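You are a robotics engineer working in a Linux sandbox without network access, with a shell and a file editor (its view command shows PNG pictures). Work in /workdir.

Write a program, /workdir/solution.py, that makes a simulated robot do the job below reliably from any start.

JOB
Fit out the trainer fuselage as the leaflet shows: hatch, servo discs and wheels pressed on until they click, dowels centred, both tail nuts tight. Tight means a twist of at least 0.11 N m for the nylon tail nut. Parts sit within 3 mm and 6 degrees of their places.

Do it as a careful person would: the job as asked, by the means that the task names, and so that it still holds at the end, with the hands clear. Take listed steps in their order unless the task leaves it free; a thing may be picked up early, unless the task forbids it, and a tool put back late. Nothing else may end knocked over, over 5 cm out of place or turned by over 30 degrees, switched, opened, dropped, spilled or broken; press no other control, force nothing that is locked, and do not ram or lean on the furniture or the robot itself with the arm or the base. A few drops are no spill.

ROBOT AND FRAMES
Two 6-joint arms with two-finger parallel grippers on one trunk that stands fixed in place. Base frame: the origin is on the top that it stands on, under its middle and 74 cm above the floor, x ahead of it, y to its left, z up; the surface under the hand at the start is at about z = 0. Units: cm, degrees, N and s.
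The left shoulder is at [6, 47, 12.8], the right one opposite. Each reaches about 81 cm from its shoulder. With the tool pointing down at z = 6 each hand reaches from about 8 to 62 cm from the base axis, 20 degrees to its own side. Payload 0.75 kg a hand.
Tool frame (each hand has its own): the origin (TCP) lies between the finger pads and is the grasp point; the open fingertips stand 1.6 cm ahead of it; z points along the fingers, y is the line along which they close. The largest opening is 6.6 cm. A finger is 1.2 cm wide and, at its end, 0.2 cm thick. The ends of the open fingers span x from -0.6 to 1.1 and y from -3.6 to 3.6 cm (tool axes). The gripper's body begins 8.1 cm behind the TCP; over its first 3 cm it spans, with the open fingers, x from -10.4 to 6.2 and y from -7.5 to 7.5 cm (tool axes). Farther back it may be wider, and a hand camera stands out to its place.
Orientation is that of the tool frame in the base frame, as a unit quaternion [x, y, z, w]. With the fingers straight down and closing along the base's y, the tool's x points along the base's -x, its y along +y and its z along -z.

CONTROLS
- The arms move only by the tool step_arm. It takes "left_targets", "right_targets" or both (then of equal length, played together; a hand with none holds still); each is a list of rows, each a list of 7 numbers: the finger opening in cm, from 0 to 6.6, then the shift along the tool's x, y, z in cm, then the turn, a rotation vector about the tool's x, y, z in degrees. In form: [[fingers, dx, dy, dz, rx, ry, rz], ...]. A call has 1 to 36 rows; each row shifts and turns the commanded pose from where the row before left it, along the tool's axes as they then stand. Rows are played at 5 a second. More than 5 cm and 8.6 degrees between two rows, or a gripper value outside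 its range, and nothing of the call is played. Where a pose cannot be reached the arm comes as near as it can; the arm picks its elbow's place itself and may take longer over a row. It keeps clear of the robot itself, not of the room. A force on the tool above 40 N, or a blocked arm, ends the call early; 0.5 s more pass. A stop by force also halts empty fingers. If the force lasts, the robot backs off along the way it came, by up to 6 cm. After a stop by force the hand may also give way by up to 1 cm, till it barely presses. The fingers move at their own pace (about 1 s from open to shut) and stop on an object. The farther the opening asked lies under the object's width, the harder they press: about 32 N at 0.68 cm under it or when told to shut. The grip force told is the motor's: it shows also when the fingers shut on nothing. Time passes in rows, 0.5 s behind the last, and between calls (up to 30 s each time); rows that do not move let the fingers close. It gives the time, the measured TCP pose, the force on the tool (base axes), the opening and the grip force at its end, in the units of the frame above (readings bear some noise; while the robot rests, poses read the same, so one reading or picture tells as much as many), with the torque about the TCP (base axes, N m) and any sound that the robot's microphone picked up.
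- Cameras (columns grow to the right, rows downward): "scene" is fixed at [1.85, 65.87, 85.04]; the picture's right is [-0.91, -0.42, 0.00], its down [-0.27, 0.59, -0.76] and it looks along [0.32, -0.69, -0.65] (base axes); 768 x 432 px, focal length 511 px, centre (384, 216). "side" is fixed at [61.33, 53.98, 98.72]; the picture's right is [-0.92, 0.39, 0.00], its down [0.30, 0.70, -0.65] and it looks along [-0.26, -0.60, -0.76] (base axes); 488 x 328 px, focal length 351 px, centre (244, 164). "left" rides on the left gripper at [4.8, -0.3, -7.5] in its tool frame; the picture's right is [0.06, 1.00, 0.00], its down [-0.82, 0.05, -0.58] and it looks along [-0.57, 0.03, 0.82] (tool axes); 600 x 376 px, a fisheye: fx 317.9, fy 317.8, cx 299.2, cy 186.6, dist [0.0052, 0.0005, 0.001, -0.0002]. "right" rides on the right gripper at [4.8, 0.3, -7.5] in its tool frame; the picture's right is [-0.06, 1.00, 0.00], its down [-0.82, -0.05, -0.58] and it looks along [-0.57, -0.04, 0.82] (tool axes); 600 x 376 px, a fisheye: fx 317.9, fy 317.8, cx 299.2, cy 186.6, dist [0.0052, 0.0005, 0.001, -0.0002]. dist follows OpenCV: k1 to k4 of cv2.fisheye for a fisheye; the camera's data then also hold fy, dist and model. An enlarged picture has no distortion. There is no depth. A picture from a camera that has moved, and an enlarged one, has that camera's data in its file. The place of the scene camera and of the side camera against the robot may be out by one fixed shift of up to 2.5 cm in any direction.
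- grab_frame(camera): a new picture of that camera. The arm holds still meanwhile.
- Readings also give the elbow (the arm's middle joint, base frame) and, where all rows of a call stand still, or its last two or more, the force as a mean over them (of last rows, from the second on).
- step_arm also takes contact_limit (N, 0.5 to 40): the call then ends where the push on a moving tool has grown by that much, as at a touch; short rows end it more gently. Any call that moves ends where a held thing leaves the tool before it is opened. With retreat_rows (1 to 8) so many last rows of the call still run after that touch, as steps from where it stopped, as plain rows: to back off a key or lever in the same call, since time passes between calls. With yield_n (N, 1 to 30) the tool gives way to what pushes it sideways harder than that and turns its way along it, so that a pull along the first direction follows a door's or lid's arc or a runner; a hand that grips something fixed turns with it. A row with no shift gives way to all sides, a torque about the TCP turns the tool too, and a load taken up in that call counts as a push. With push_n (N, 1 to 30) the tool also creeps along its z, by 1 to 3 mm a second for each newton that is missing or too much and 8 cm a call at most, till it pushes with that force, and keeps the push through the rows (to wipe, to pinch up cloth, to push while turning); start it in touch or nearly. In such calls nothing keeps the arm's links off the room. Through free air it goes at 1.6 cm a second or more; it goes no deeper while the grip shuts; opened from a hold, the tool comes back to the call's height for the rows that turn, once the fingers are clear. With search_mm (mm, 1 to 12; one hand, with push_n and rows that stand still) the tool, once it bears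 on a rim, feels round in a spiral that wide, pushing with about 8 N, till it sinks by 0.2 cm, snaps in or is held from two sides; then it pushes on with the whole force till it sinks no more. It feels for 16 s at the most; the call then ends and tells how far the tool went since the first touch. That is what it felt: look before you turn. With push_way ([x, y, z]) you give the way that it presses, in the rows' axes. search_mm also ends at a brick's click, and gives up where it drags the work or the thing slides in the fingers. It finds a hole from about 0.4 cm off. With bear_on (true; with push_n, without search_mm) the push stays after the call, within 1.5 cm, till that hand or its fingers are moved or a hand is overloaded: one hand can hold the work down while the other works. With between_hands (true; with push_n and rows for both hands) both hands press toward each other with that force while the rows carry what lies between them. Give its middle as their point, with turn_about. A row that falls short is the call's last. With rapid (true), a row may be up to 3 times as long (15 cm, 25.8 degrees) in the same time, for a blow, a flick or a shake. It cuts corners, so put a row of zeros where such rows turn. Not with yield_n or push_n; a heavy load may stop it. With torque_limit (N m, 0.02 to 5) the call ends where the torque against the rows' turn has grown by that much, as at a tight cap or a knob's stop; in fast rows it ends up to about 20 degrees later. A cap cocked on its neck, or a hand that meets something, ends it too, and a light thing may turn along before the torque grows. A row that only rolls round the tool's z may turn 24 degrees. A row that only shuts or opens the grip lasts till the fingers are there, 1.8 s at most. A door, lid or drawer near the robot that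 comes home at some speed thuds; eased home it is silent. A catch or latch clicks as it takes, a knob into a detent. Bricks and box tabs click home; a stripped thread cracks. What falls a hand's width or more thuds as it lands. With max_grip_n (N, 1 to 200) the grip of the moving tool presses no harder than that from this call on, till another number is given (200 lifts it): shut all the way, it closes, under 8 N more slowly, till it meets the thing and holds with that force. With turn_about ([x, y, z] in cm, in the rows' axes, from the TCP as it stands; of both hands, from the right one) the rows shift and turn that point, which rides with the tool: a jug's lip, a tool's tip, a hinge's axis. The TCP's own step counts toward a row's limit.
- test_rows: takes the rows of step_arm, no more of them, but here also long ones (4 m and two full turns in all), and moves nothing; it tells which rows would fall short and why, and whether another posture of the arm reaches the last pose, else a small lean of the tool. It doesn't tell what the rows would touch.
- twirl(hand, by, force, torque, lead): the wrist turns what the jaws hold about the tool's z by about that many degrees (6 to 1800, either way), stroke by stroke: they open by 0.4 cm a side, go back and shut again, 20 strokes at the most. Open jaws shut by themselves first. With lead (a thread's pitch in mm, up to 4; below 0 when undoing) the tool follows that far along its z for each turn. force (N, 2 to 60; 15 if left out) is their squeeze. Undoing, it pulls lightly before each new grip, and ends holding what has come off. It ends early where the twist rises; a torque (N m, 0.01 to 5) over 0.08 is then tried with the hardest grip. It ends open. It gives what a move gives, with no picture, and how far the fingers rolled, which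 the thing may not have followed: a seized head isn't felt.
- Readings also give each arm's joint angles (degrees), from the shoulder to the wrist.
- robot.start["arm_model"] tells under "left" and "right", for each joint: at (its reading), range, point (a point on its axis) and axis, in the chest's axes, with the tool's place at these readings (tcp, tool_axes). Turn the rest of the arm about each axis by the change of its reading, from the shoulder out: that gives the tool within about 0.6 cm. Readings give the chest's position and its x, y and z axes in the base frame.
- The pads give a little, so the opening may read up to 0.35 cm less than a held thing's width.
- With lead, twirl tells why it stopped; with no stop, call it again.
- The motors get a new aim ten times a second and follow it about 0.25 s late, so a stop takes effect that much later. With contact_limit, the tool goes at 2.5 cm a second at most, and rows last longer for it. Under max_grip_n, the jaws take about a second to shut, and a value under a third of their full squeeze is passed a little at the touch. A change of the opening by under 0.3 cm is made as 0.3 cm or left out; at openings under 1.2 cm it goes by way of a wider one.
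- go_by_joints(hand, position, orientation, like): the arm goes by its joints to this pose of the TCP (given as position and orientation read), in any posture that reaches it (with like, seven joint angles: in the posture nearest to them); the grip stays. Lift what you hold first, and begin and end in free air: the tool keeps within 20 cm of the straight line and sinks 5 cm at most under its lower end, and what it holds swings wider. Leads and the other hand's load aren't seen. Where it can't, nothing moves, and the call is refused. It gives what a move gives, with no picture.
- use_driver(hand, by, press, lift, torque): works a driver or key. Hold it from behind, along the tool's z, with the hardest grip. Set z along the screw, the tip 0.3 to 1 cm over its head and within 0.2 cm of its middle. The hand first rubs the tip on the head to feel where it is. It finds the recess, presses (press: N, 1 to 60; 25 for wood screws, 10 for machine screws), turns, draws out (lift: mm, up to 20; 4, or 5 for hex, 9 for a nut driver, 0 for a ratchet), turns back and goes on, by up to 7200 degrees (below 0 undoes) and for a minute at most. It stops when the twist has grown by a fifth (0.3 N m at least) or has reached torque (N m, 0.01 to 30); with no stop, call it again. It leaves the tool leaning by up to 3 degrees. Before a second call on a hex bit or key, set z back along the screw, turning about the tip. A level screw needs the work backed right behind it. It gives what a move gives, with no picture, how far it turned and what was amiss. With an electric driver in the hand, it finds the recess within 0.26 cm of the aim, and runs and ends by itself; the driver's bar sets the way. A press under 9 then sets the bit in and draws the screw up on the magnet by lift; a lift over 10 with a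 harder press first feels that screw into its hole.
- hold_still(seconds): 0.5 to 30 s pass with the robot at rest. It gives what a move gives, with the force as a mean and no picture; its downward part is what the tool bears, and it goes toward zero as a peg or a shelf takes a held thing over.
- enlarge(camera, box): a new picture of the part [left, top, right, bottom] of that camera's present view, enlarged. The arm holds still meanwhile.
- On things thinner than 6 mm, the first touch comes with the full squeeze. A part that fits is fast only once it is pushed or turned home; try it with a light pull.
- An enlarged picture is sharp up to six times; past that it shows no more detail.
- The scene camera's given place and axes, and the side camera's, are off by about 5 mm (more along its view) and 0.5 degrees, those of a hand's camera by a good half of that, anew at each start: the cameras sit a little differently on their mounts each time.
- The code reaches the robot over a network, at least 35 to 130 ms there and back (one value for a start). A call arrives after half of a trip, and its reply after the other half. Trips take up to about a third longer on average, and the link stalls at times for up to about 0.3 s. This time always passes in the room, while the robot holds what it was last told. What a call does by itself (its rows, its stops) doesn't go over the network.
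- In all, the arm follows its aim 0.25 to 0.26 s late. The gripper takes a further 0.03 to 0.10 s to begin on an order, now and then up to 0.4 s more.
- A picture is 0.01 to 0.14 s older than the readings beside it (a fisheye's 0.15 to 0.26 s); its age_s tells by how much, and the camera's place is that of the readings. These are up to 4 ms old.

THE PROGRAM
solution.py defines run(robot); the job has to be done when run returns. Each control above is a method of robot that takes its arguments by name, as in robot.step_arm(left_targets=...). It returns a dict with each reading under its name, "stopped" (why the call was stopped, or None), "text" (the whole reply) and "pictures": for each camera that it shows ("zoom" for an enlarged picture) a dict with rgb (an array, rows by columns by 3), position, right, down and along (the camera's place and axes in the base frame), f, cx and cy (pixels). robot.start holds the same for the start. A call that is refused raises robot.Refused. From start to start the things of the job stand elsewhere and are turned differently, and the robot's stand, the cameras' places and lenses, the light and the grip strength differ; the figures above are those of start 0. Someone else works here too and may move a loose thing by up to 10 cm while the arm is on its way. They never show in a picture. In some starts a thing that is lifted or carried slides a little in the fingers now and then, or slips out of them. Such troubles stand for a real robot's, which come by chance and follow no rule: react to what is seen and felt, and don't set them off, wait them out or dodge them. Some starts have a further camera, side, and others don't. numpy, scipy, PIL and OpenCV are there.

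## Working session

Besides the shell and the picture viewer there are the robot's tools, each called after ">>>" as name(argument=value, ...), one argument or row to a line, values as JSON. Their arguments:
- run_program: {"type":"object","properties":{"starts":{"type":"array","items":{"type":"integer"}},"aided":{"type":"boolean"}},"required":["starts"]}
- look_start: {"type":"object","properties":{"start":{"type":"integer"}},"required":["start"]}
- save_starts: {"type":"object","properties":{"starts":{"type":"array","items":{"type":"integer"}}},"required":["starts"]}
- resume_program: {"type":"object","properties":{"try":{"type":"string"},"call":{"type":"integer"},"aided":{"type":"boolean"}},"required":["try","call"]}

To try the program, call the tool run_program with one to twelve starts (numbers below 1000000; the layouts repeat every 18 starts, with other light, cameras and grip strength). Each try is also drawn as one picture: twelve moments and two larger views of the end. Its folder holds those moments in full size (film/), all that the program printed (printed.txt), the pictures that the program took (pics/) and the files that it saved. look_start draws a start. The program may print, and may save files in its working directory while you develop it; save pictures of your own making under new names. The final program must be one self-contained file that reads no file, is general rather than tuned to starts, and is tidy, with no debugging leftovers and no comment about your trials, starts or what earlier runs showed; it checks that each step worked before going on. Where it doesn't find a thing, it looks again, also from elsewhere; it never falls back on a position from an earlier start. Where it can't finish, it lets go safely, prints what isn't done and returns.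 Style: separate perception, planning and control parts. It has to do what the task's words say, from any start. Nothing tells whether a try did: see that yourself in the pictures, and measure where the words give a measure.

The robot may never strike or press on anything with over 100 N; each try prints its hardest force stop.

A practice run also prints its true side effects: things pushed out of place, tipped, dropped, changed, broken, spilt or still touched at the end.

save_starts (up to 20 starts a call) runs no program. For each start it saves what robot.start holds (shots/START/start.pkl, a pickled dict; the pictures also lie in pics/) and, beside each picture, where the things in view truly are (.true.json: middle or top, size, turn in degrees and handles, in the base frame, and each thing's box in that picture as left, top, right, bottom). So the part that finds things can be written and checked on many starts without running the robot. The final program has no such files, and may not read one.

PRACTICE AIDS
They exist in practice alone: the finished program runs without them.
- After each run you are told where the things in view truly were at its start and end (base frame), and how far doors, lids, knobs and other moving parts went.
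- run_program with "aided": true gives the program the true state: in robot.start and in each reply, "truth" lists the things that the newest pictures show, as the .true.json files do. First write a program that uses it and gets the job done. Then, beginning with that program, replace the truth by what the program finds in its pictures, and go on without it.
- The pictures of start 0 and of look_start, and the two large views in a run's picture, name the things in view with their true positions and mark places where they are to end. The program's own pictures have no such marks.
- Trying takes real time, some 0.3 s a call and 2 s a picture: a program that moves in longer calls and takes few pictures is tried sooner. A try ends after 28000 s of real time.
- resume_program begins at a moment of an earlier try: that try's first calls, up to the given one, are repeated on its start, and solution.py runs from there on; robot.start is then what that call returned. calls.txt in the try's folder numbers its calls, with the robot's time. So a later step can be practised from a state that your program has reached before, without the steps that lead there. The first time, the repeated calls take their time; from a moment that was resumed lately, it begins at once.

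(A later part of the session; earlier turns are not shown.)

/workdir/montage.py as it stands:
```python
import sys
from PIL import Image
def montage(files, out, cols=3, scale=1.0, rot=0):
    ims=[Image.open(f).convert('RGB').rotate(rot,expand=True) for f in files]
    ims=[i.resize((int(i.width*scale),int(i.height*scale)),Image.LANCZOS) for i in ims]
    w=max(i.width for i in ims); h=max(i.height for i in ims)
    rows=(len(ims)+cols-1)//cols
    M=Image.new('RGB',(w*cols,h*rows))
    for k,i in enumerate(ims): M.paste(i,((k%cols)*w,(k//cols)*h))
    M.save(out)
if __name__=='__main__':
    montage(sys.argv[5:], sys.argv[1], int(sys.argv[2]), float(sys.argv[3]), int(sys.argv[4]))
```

View /workdir/v/a.png

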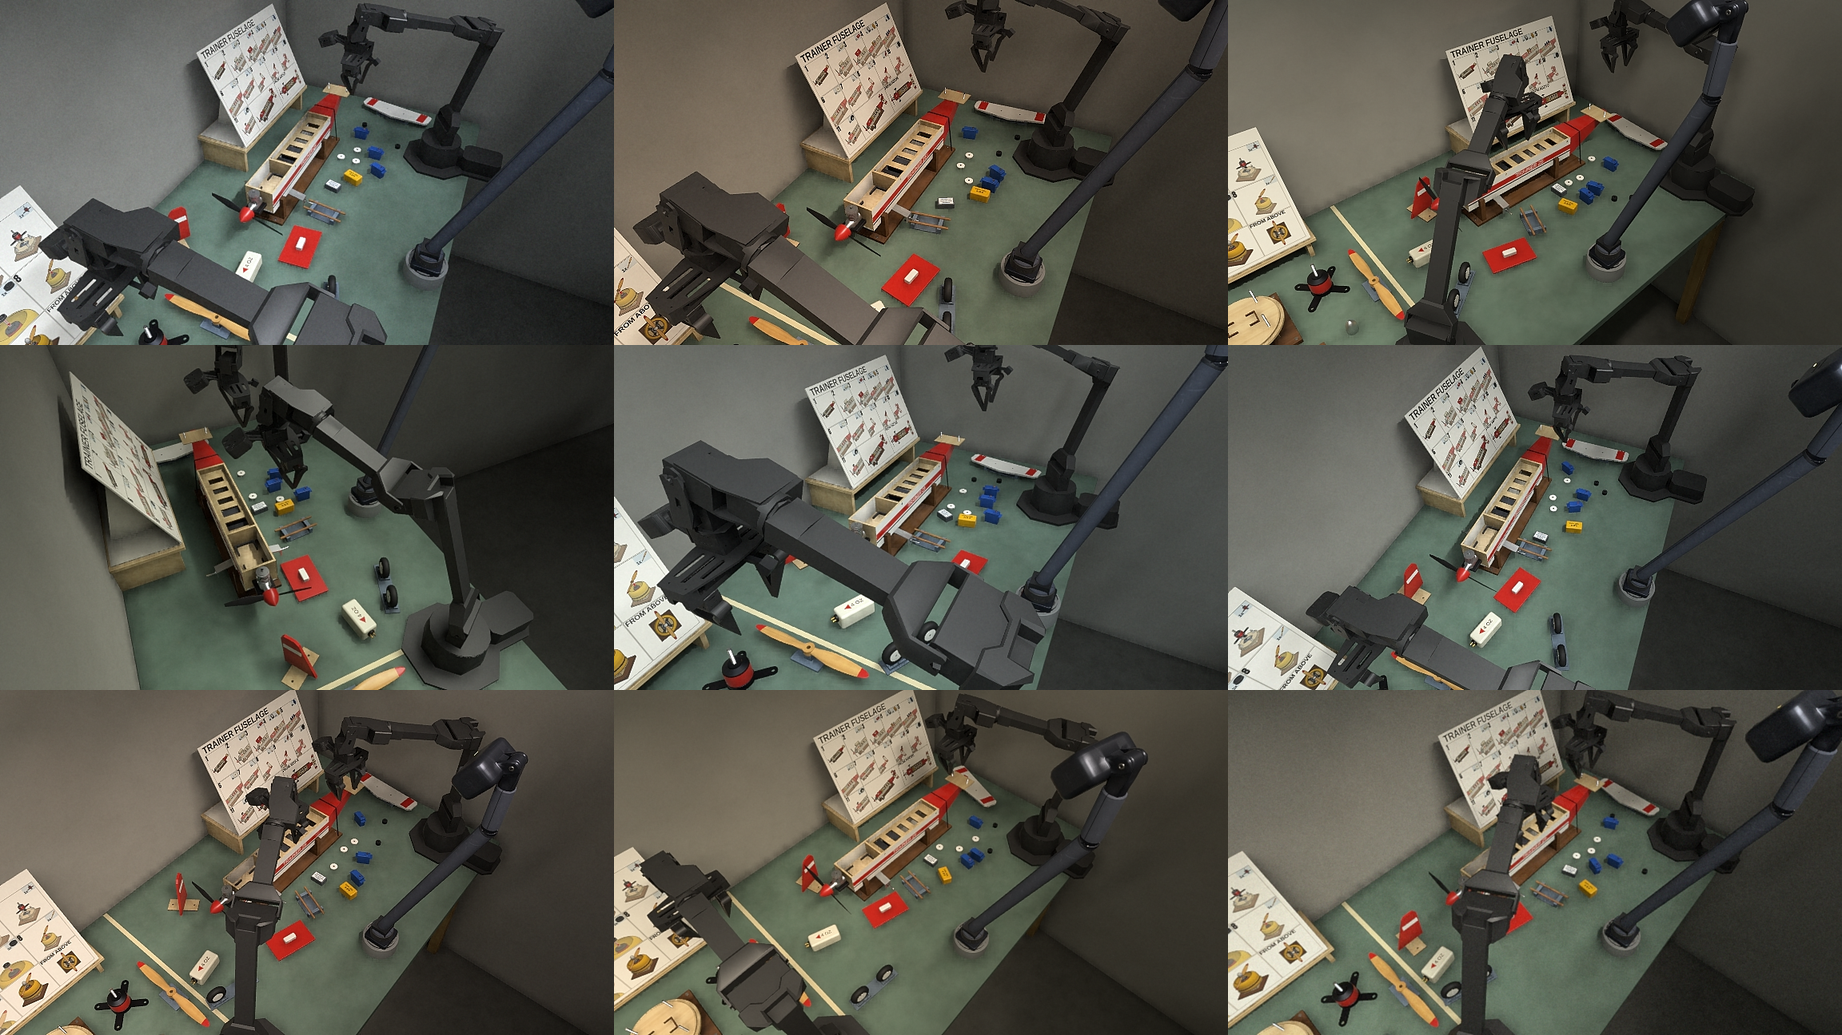

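View /workdir/v/b.png

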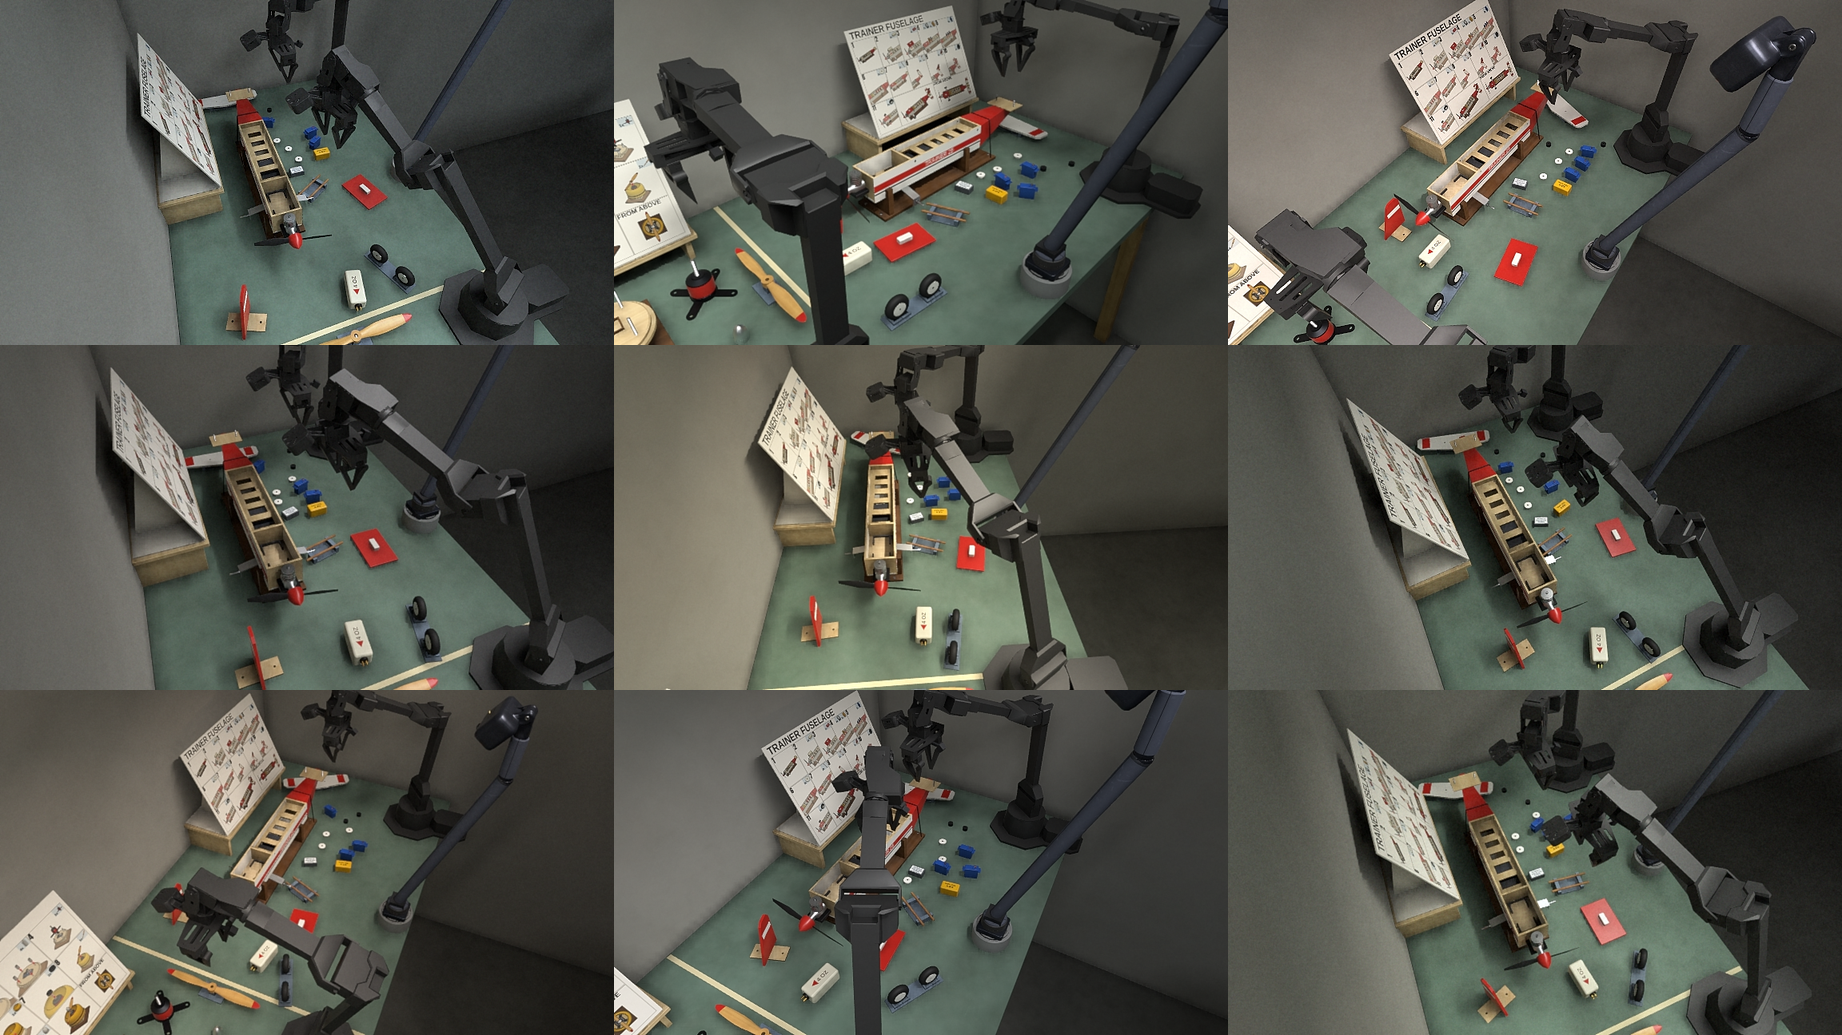

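```bash
cd /workdir; ls runs/003_start0/pics; python3 montage.py v/a.png 2 1.3 180 runs/003_start0/pics/00{1,2,3,4}_*.png
python3 - <<'E'
import pickle,json,numpy as np
np.set_printoptions(precision=1,suppress=True,linewidth=200)
names={}
for i in range(18):
    s=pickle.load(open(f'shots/{i}/start.pkl','rb'))
    print(i,s['left_position'],s['right_position'],s['chest position'],s['arm_model']['left']['point'][1],s['arm_model']['right']['point'][1],s['pictures']['scene']['position'],s['pictures']['scene']['f'],s['pictures']['scene']['rgb'].shape,s['pictures']['side']['position'],s['pictures']['side']['f'],s['pictures']['right']['f'])
    seen={}
    for c in ['scene','side','left','right']:
        for t in json.load(open(f'shots/{i}/pics/000_{c}.true.json'))['things']:
            seen[(t['name'],tuple(t['centre']))]=t
    for k,t in seen.items(): names.setdefault(k[0],[]).append(t['centre']+[t['yaw']]+t['size']+[t['tilt']])
for n,v in names.items():
    v=np.array(v); print(n,len(v),v.min(0),v.max(0))
E
```

```text
000_left.json
000_left.png
000_right.json
000_right.png
000_scene.json
000_scene.png
000_side.json
000_side.png
002_right.json
002_right.png
003_zoom.json
003_zoom.png
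004_zoom.json
004_zoom.png
005_zoom.json
005_zoom.png
0 [39.63, 46.93, 27.47] [31.54, -33.23, 28.16] [0.01, 0.03, 12.81] [6.0, 47.0, 0.0] [6.0, -47.0, 0.0] [ 1.9 65.9 85. ] 511.1 (432, 768, 3) [61.3 54.  98.7] 351.3 317.9
1 [30.02, 46.9, 32.41] [24.69, -33.92, 34.82] [0.01, -0.01, 12.8] [6.0, 47.0, 0.0] [6.0, -47.0, 0.0] [-7.7 64.  85.2] 537.0 (432, 768, 3) [55.4 67.3 84.2] 373.4 317.9
2 [28.5, 4.78, 27.92] [39.62, -47.02, 27.52] [-0.01, -0.03, 12.79] [6.0, 47.0, 0.0] [6.0, -47.0, 0.0] [-48.1  67.3  97.8] 593.5 (432, 768, 3) [28.1 70.6 77.4] 320.4 317.9
3 [28.0, 7.35, 28.0] [29.5, -19.49, 28.1] [0.01, 0.0, 12.78] [6.0, 47.0, 0.0] [6.0, -47.0, 0.0] [53.3 71.9 85.9] 508.4 (432, 768, 3) [-19.2  89.7 111.5] 450.6 317.9
4 [29.99, 47.1, 32.37] [25.98, -32.87, 35.47] [-0.0, 0.0, 12.8] [6.0, 47.0, 0.0] [6.0, -47.0, 0.0] [-5.7 70.9 72.4] 519.2 (432, 768, 3) [-32.6 127.  114.5] 450.6 317.9
5 [39.59, 46.94, 27.51] [32.28, -26.68, 28.12] [0.01, -0.0, 12.8] [6.0, 47.0, 0.0] [6.0, -47.0, 0.0] [ 7.1 56.3 94.8] 449.1 (432, 768, 3) [  8.8 -22.7 115.6] 368.5 317.9
6 [28.06, 6.91, 27.9] [28.86, -20.47, 28.14] [-0.0, -0.01, 12.8] [6.0, 47.0, 0.0] [6.0, -47.0, 0.0] [-28.7  66.4 119.5] 593.5 (432, 768, 3) [ -7.9 -26.6 113.1] 397.3 317.9
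7 [39.6, 46.96, 27.42] [33.93, -32.67, 28.18] [-0.01, -0.02, 12.8] [6.0, 47.0, 0.0] [6.0, -47.0, 0.0] [-22.8  45.9 101.2] 466.0 (432, 768, 3) [ 56.3  56.9 101.2] 405.2 317.9
8 [28.28, 6.14, 27.98] [33.51, -25.09, 28.13] [-0.01, 0.01, 12.79] [6.0, 47.0, 0.0] [6.0, -47.0, 0.0] [-16.6  52.2  93. ] 465.6 (432, 768, 3) [ 41.2  86.4 117.8] 449.9 317.9
9 [28.92, 3.54, 27.85] [31.93, -27.06, 28.21] [-0.0, 0.01, 12.8] [6.0, 47.0, 0.0] [6.0, -47.0, 0.0] [58.1 65.7 84.4] 445.0 (432, 768, 3) [-0.6 54.3 94. ] 320.1 317.9
10 [39.58, 46.9, 27.52] [37.81, -35.3, 28.15] [0.02, 0.0, 12.79] [6.0, 47.0, 0.0] [6.0, -47.0, 0.0] [-32.2  66.7  72.2] 572.4 (432, 768, 3) [35.9 85.6 76.8] 432.8 317.9
11 [30.02, 46.95, 32.38] [27.68, -22.11, 31.95] [-0.01, -0.0, 12.79] [6.0, 47.0, 0.0] [6.0, -47.0, 0.0] [-12.4  53.   98.1] 491.2 (432, 768, 3) [ 44.9  87.2 123.9] 450.6 317.9
12 [28.27, 5.98, 27.93] [28.91, -20.35, 28.1] [-0.0, -0.01, 12.8] [6.0, 47.0, 0.0] [6.0, -47.0, 0.0] [60.7 68.5 78.3] 515.0 (432, 768, 3) [-29.8  50.5  76. ] 381.5 317.9
13 [28.13, 6.54, 27.94] [29.99, -18.7, 28.06] [-0.01, 0.01, 12.8] [6.0, 47.0, 0.0] [6.0, -47.0, 0.0] [33.  72.5 84.7] 439.5 (432, 768, 3) [-12.9  37.1 105.5] 351.5 317.9
14 [28.64, 3.75, 27.92] [33.47, -25.03, 28.08] [-0.0, -0.01, 12.8] [6.0, 47.0, 0.0] [6.0, -47.0, 0.0] [ 62.   50.9 100. ] 467.8 (432, 768, 3) [ -9.4  40.5 100. ] 329.2 317.9
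15 [29.99, 46.98, 32.33] [30.73, -28.5, 34.8] [0.01, 0.02, 12.8] [6.0, 47.0, 0.0] [6.0, -47.0, 0.0] [ -8.8  90.2 117.2] 593.5 (432, 768, 3) [61.3 65.5 93.6] 399.1 317.9
16 [28.4, 5.45, 27.93] [29.83, -18.99, 31.55] [0.0, -0.0, 12.8] [6.0, 47.0, 0.0] [6.0, -47.0, 0.0] [-11.   62.8  88.4] 494.8 (432, 768, 3) [49.2 66.8 88.3] 366.4 317.9
17 [28.21, 6.43, 27.88] [28.89, -20.37, 28.08] [-0.0, 0.01, 12.8] [6.0, 47.0, 0.0] [6.0, -47.0, 0.0] [59.  47.2 98.7] 476.9 (432, 768, 3) [  6.8 -12.6 118.9] 438.0 317.9
fuel tank 18 [  21.5   19.     1.9 -122.     9.8    4.     3.8    0. ] [ 39.   38.2   1.9 -78.    9.8   4.    3.8   0. ]
receiver pack 18 [  16.   -25.9    1.4 -118.     3.     5.2    2.8    0. ] [ 27.3  -8.    1.4 -72.    3.    5.2   2.8   0. ]
radio receiver 18 [  25.3  -26.2    0.9 -117.     2.8    4.5    1.8    0. ] [ 34.1  -6.6   0.9 -60.    2.8   4.5   1.8   0. ]
tray servo 54 [  13.1  -47.5    2.1 -116.     2.     5.4    4.2    0. ] [ 36.  -11.1   2.1 -50.    2.    5.4   4.2   0. ]
wing dowel 36 [  19.9  -14.2    1.9 -120.     0.6   11.6    0.6   13. ] [ 32.8   5.4   1.9 -58.    0.6  11.6   0.6  13. ]
tailplane 18 [  24.1  -65.3    2.1 -122.     7.6   26.     0.6    0. ] [ 48.4 -47.1   2.1 -60.    7.6  26.    0.6   0. ]
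tail fin 18 [  38.2    8.6    5.6 -122.     8.4    9.    11.2    0. ] [ 61.1  37.6   5.6 -53.    8.4   9.   11.2   0. ]
tank hatch 18 [  12.7   -6.6    1.1 -107.    12.4    8.     2.2    0. ] [ 31.   16.2   1.1 -73.   12.4   8.    2.2   0. ]
servo disc 54 [  21.9  -42.5    0.5 -122.     2.4    2.4    0.9    0. ] [ 35.3  -6.9   0.5 -60.    2.4   2.4   0.9   0. ]
nylon tail nut 36 [   7.4  -54.9    0.6 -125.     1.8    1.8    1.1    0. ] [ 35.2 -21.7   0.6 -55.    1.8   1.8   1.1   0. ]Traceback (most recent call last):
  File "/workdir/montage.py", line 12, in <module>
    montage(sys.argv[5:], sys.argv[1], int(sys.argv[2]), float(sys.argv[3]), int(sys.argv[4]))
    ~~~~~~~^^^^^^^^^^^^^^^^^^^^^^^^^^^^^^^^^^^^^^^^^^^^^^^^^^^^^^^^^^^^^^^^^^^^^^^^^^^^^^^^^^^
  File "/workdir/montage.py", line 4, in montage
    ims=[Image.open(f).convert('RGB').rotate(rot,expand=True) for f in files]
         ~~~~~~~~~~^^^
    fp = builtins.open(filename, "rb")
FileNotFoundError: [Errno 2] No such file or directory: 'runs/003_start0/pics/001_*.png'
```

View /workdir/v/a.png

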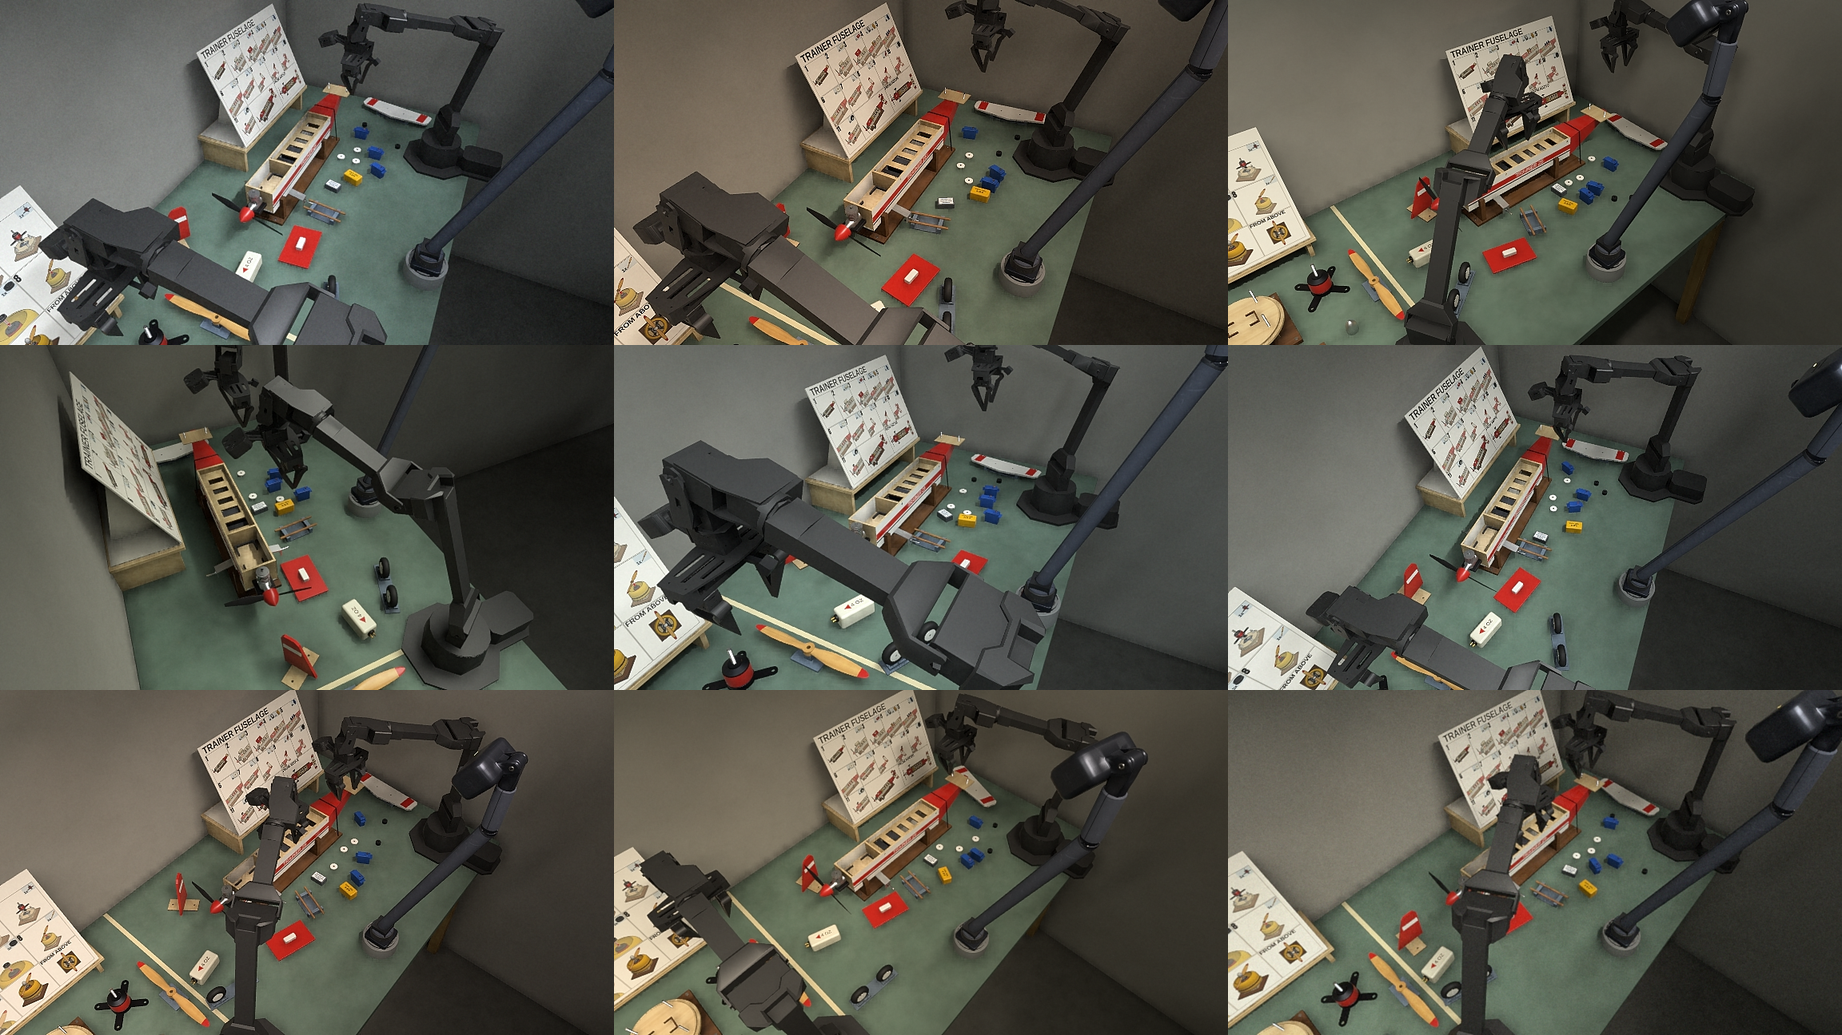

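```bash
cd /workdir; python3 montage.py v/a.png 2 1.2 180 runs/003_start0/pics/00{2,3,4,5}_*.png
```

```text
(no output)
```

View /workdir/v/a.png

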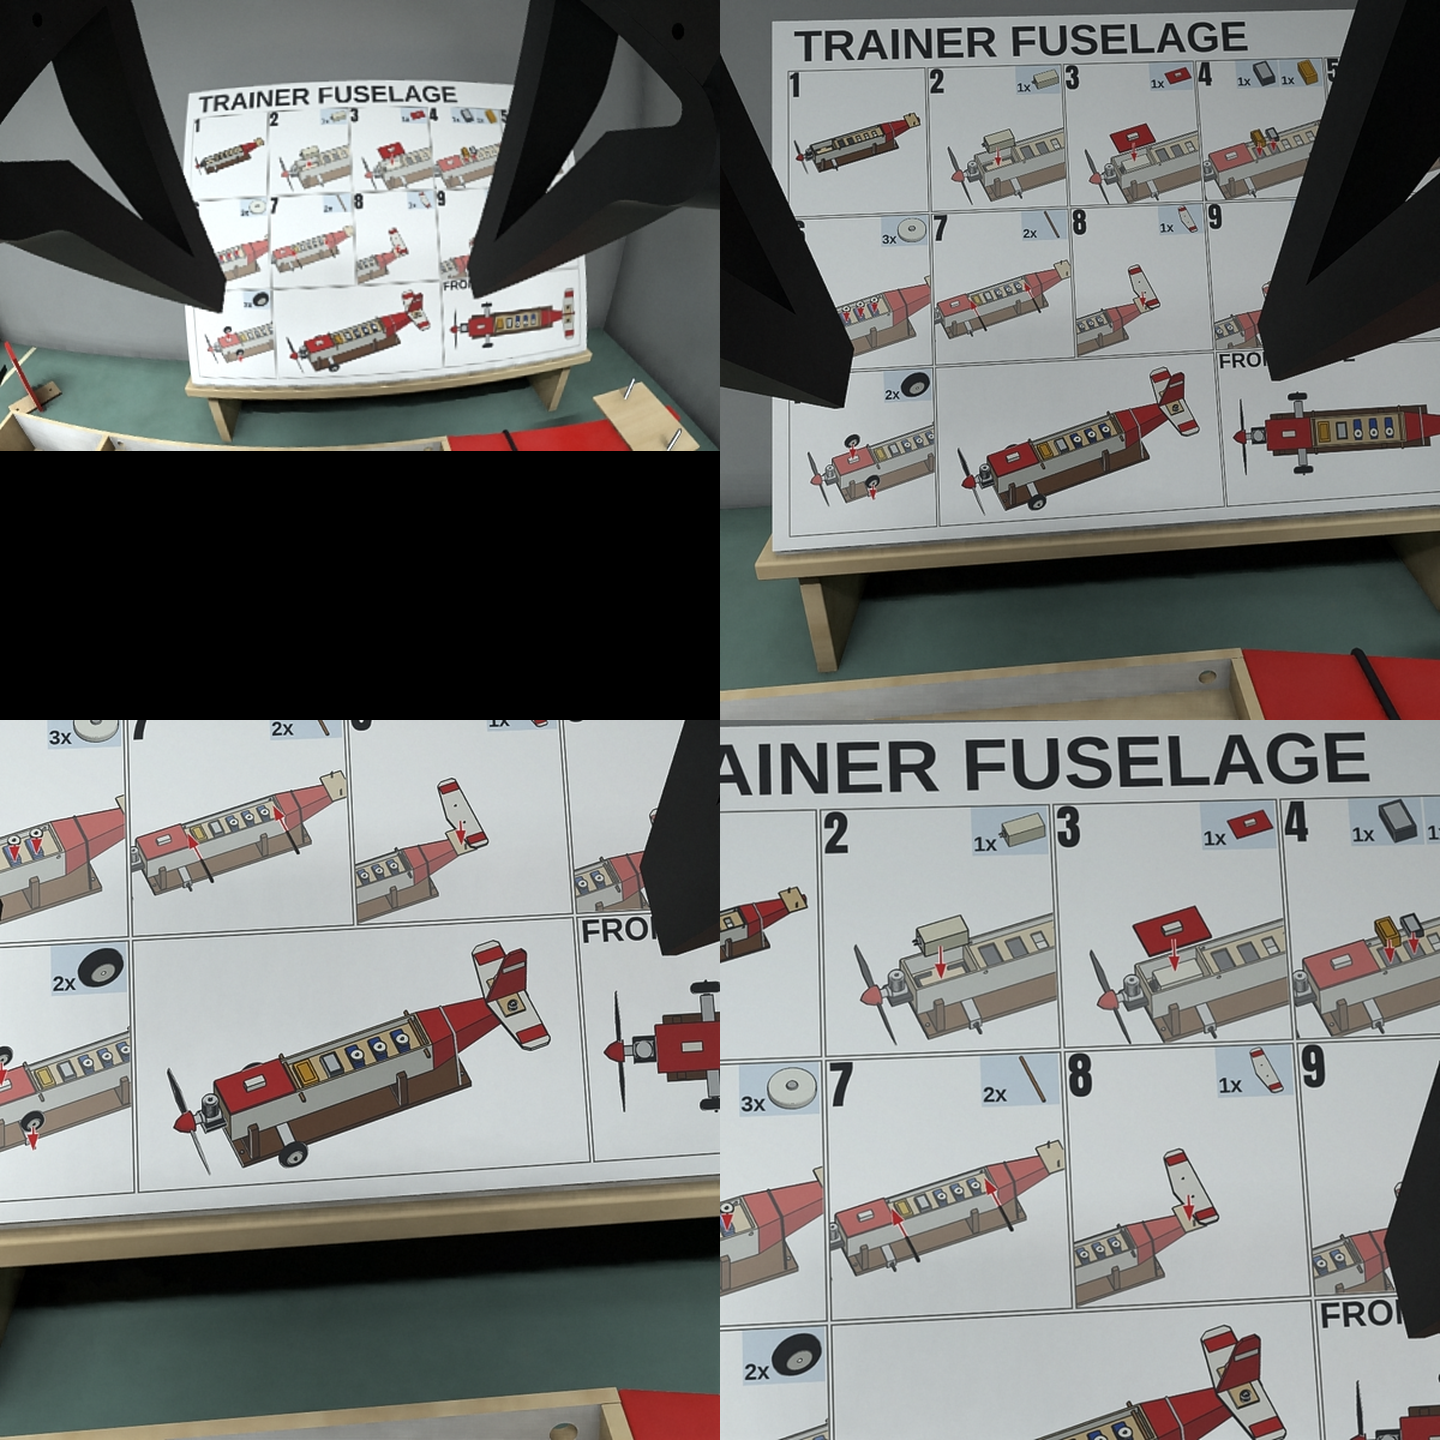

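```bash
cd /workdir; cat > solution.py <<'E'
import numpy as np, os, time
from scipy.spatial.transform import Rotation as Rot
def run(robot):
    s = robot.start
    print(os.getcwd(), os.cpu_count())
    P=np.array(s['right_position']); R=Rot.from_quat(s['right_orientation'])
    def go(p,Rn):
        nonlocal P,R
        p=np.array(p,float)
        n=int(max(np.linalg.norm(p-P)/3,np.degrees((R.inv()*Rn).magnitude())/7))+1
        rv=(R.inv()*Rn).as_rotvec()/n
        rows=[]
        for i in range(n):
            Ri=R*Rot.from_rotvec(rv*i)
            rows.append([6.6]+list(Ri.inv().apply((p-P)/n))+list(np.degrees(rv)))
        r=robot.step_arm(right_targets=rows)
        P,R=p,Rn
        return r
    D=Rot.from_quat([0,1,0,0])
    go([38,-30,32],Rot.from_euler('y',-65,degrees=True)*D)
    r=robot.grab_frame(camera='right')
    for y in [10,70,130]:
        for x in [110,190,270,350]:
            t=time.time()
            robot.enlarge(camera='right',box=[x,y,x+95,y+90])
            print(time.time()-t)
E
```

```text
(no output)
```

>>> run_program(
  starts=[0],
  aided=true,
)

```text
start 0: the program ran to its end; ended at 3 s after 14 calls; force stops 0; side effects: none; picture: runs/004_start0/film.png
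truly, at the start (base frame, cm): fuel tank middle [38.7, 19.0, 1.9], turned -83.0 degrees; receiver pack middle [27.3, -24.6, 1.4], turned -107.0 degrees; radio receiver middle [31.6, -19.0, 0.9], turned -101.0 degrees; tray servo middle [21.3, -30.7, 2.1], turned -113.0 degrees; tray servo middle [24.6, -38.7, 2.1], turned -91.0 degrees; tray servo middle [32.5, -47.5, 2.1], turned -87.0 degrees; wing dowel middle [29.9, -6.2, 1.9], turned -95.0 degrees; wing dowel middle [29.6, -9.4, 1.9], turned -95.0 degrees; tailplane middle [25.3, -65.3, 2.1], turned -100.0 degrees; tail fin middle [61.1, 17.4, 5.6], turned -122.0 degrees; tank hatch middle [30.8, 5.4, 1.1], turned -84.0 degrees; servo disc middle [29.3, -33.5, 0.5], turned -83.0 degrees; servo disc middle [34.6, -33.6, 0.5], turned -89.0 degrees; servo disc middle [30.9, -39.3, 0.5], turned -101.0 degrees; nylon tail nut middle [33.5, -54.9, 0.6], turned -64.0 degrees; nylon tail nut middle [19.2, -47.1, 0.6], turned -58.0 degrees
truly, at the end (base frame, cm): fuel tank middle [38.7, 19.0, 1.9], turned -83.0 degrees; receiver pack middle [27.3, -24.6, 1.4], turned -107.0 degrees; radio receiver middle [31.6, -19.0, 0.9], turned -101.0 degrees; tray servo middle [21.3, -30.7, 2.1], turned -113.0 degrees; tray servo middle [24.6, -38.7, 2.1], turned -91.0 degrees; tray servo middle [32.5, -47.5, 2.1], turned -87.0 degrees; wing dowel middle [29.9, -6.2, 1.9], turned -95.0 degrees; wing dowel middle [29.6, -9.4, 1.9], turned -95.0 degrees; tailplane middle [25.3, -65.3, 2.1], turned -100.0 degrees; tail fin middle [61.1, 17.4, 5.6], turned -122.0 degrees; tank hatch middle [30.8, 5.4, 1.1], turned -84.0 degrees; servo disc middle [29.3, -33.5, 0.5], turned -83.0 degrees; servo disc middle [34.6, -33.6, 0.5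], turned -89.0 degrees; servo disc middle [30.9, -39.3, 0.5], turned -101.0 degrees; nylon tail nut middle [33.5, -54.9, 0.6], turned -64.0 degrees; nylon tail nut middle [19.2, -47.1, 0.6], turned -58.0 degrees
/workdir/runs/004_start0 2
0.8991885185241699
0.7625806331634521
0.7048869132995605
0.6875412464141846
0.7379512786865234
0.7435884475708008
0.7163791656494141
0.6726617813110352
0.7098422050476074
0.6356089115142822
0.636526346206665
0.7229130268096924
```

```bash
cd /workdir; python3 montage.py v/a.png 3 1.0 180 runs/004_start0/pics/0{14,13,12,10,09,08,06,05,04}_*.png;  python3 montage.py v/b.png 2 1.0 180 runs/004_start0/pics/0{11,07,03,02}_*.png
```

```text
(no output)
```

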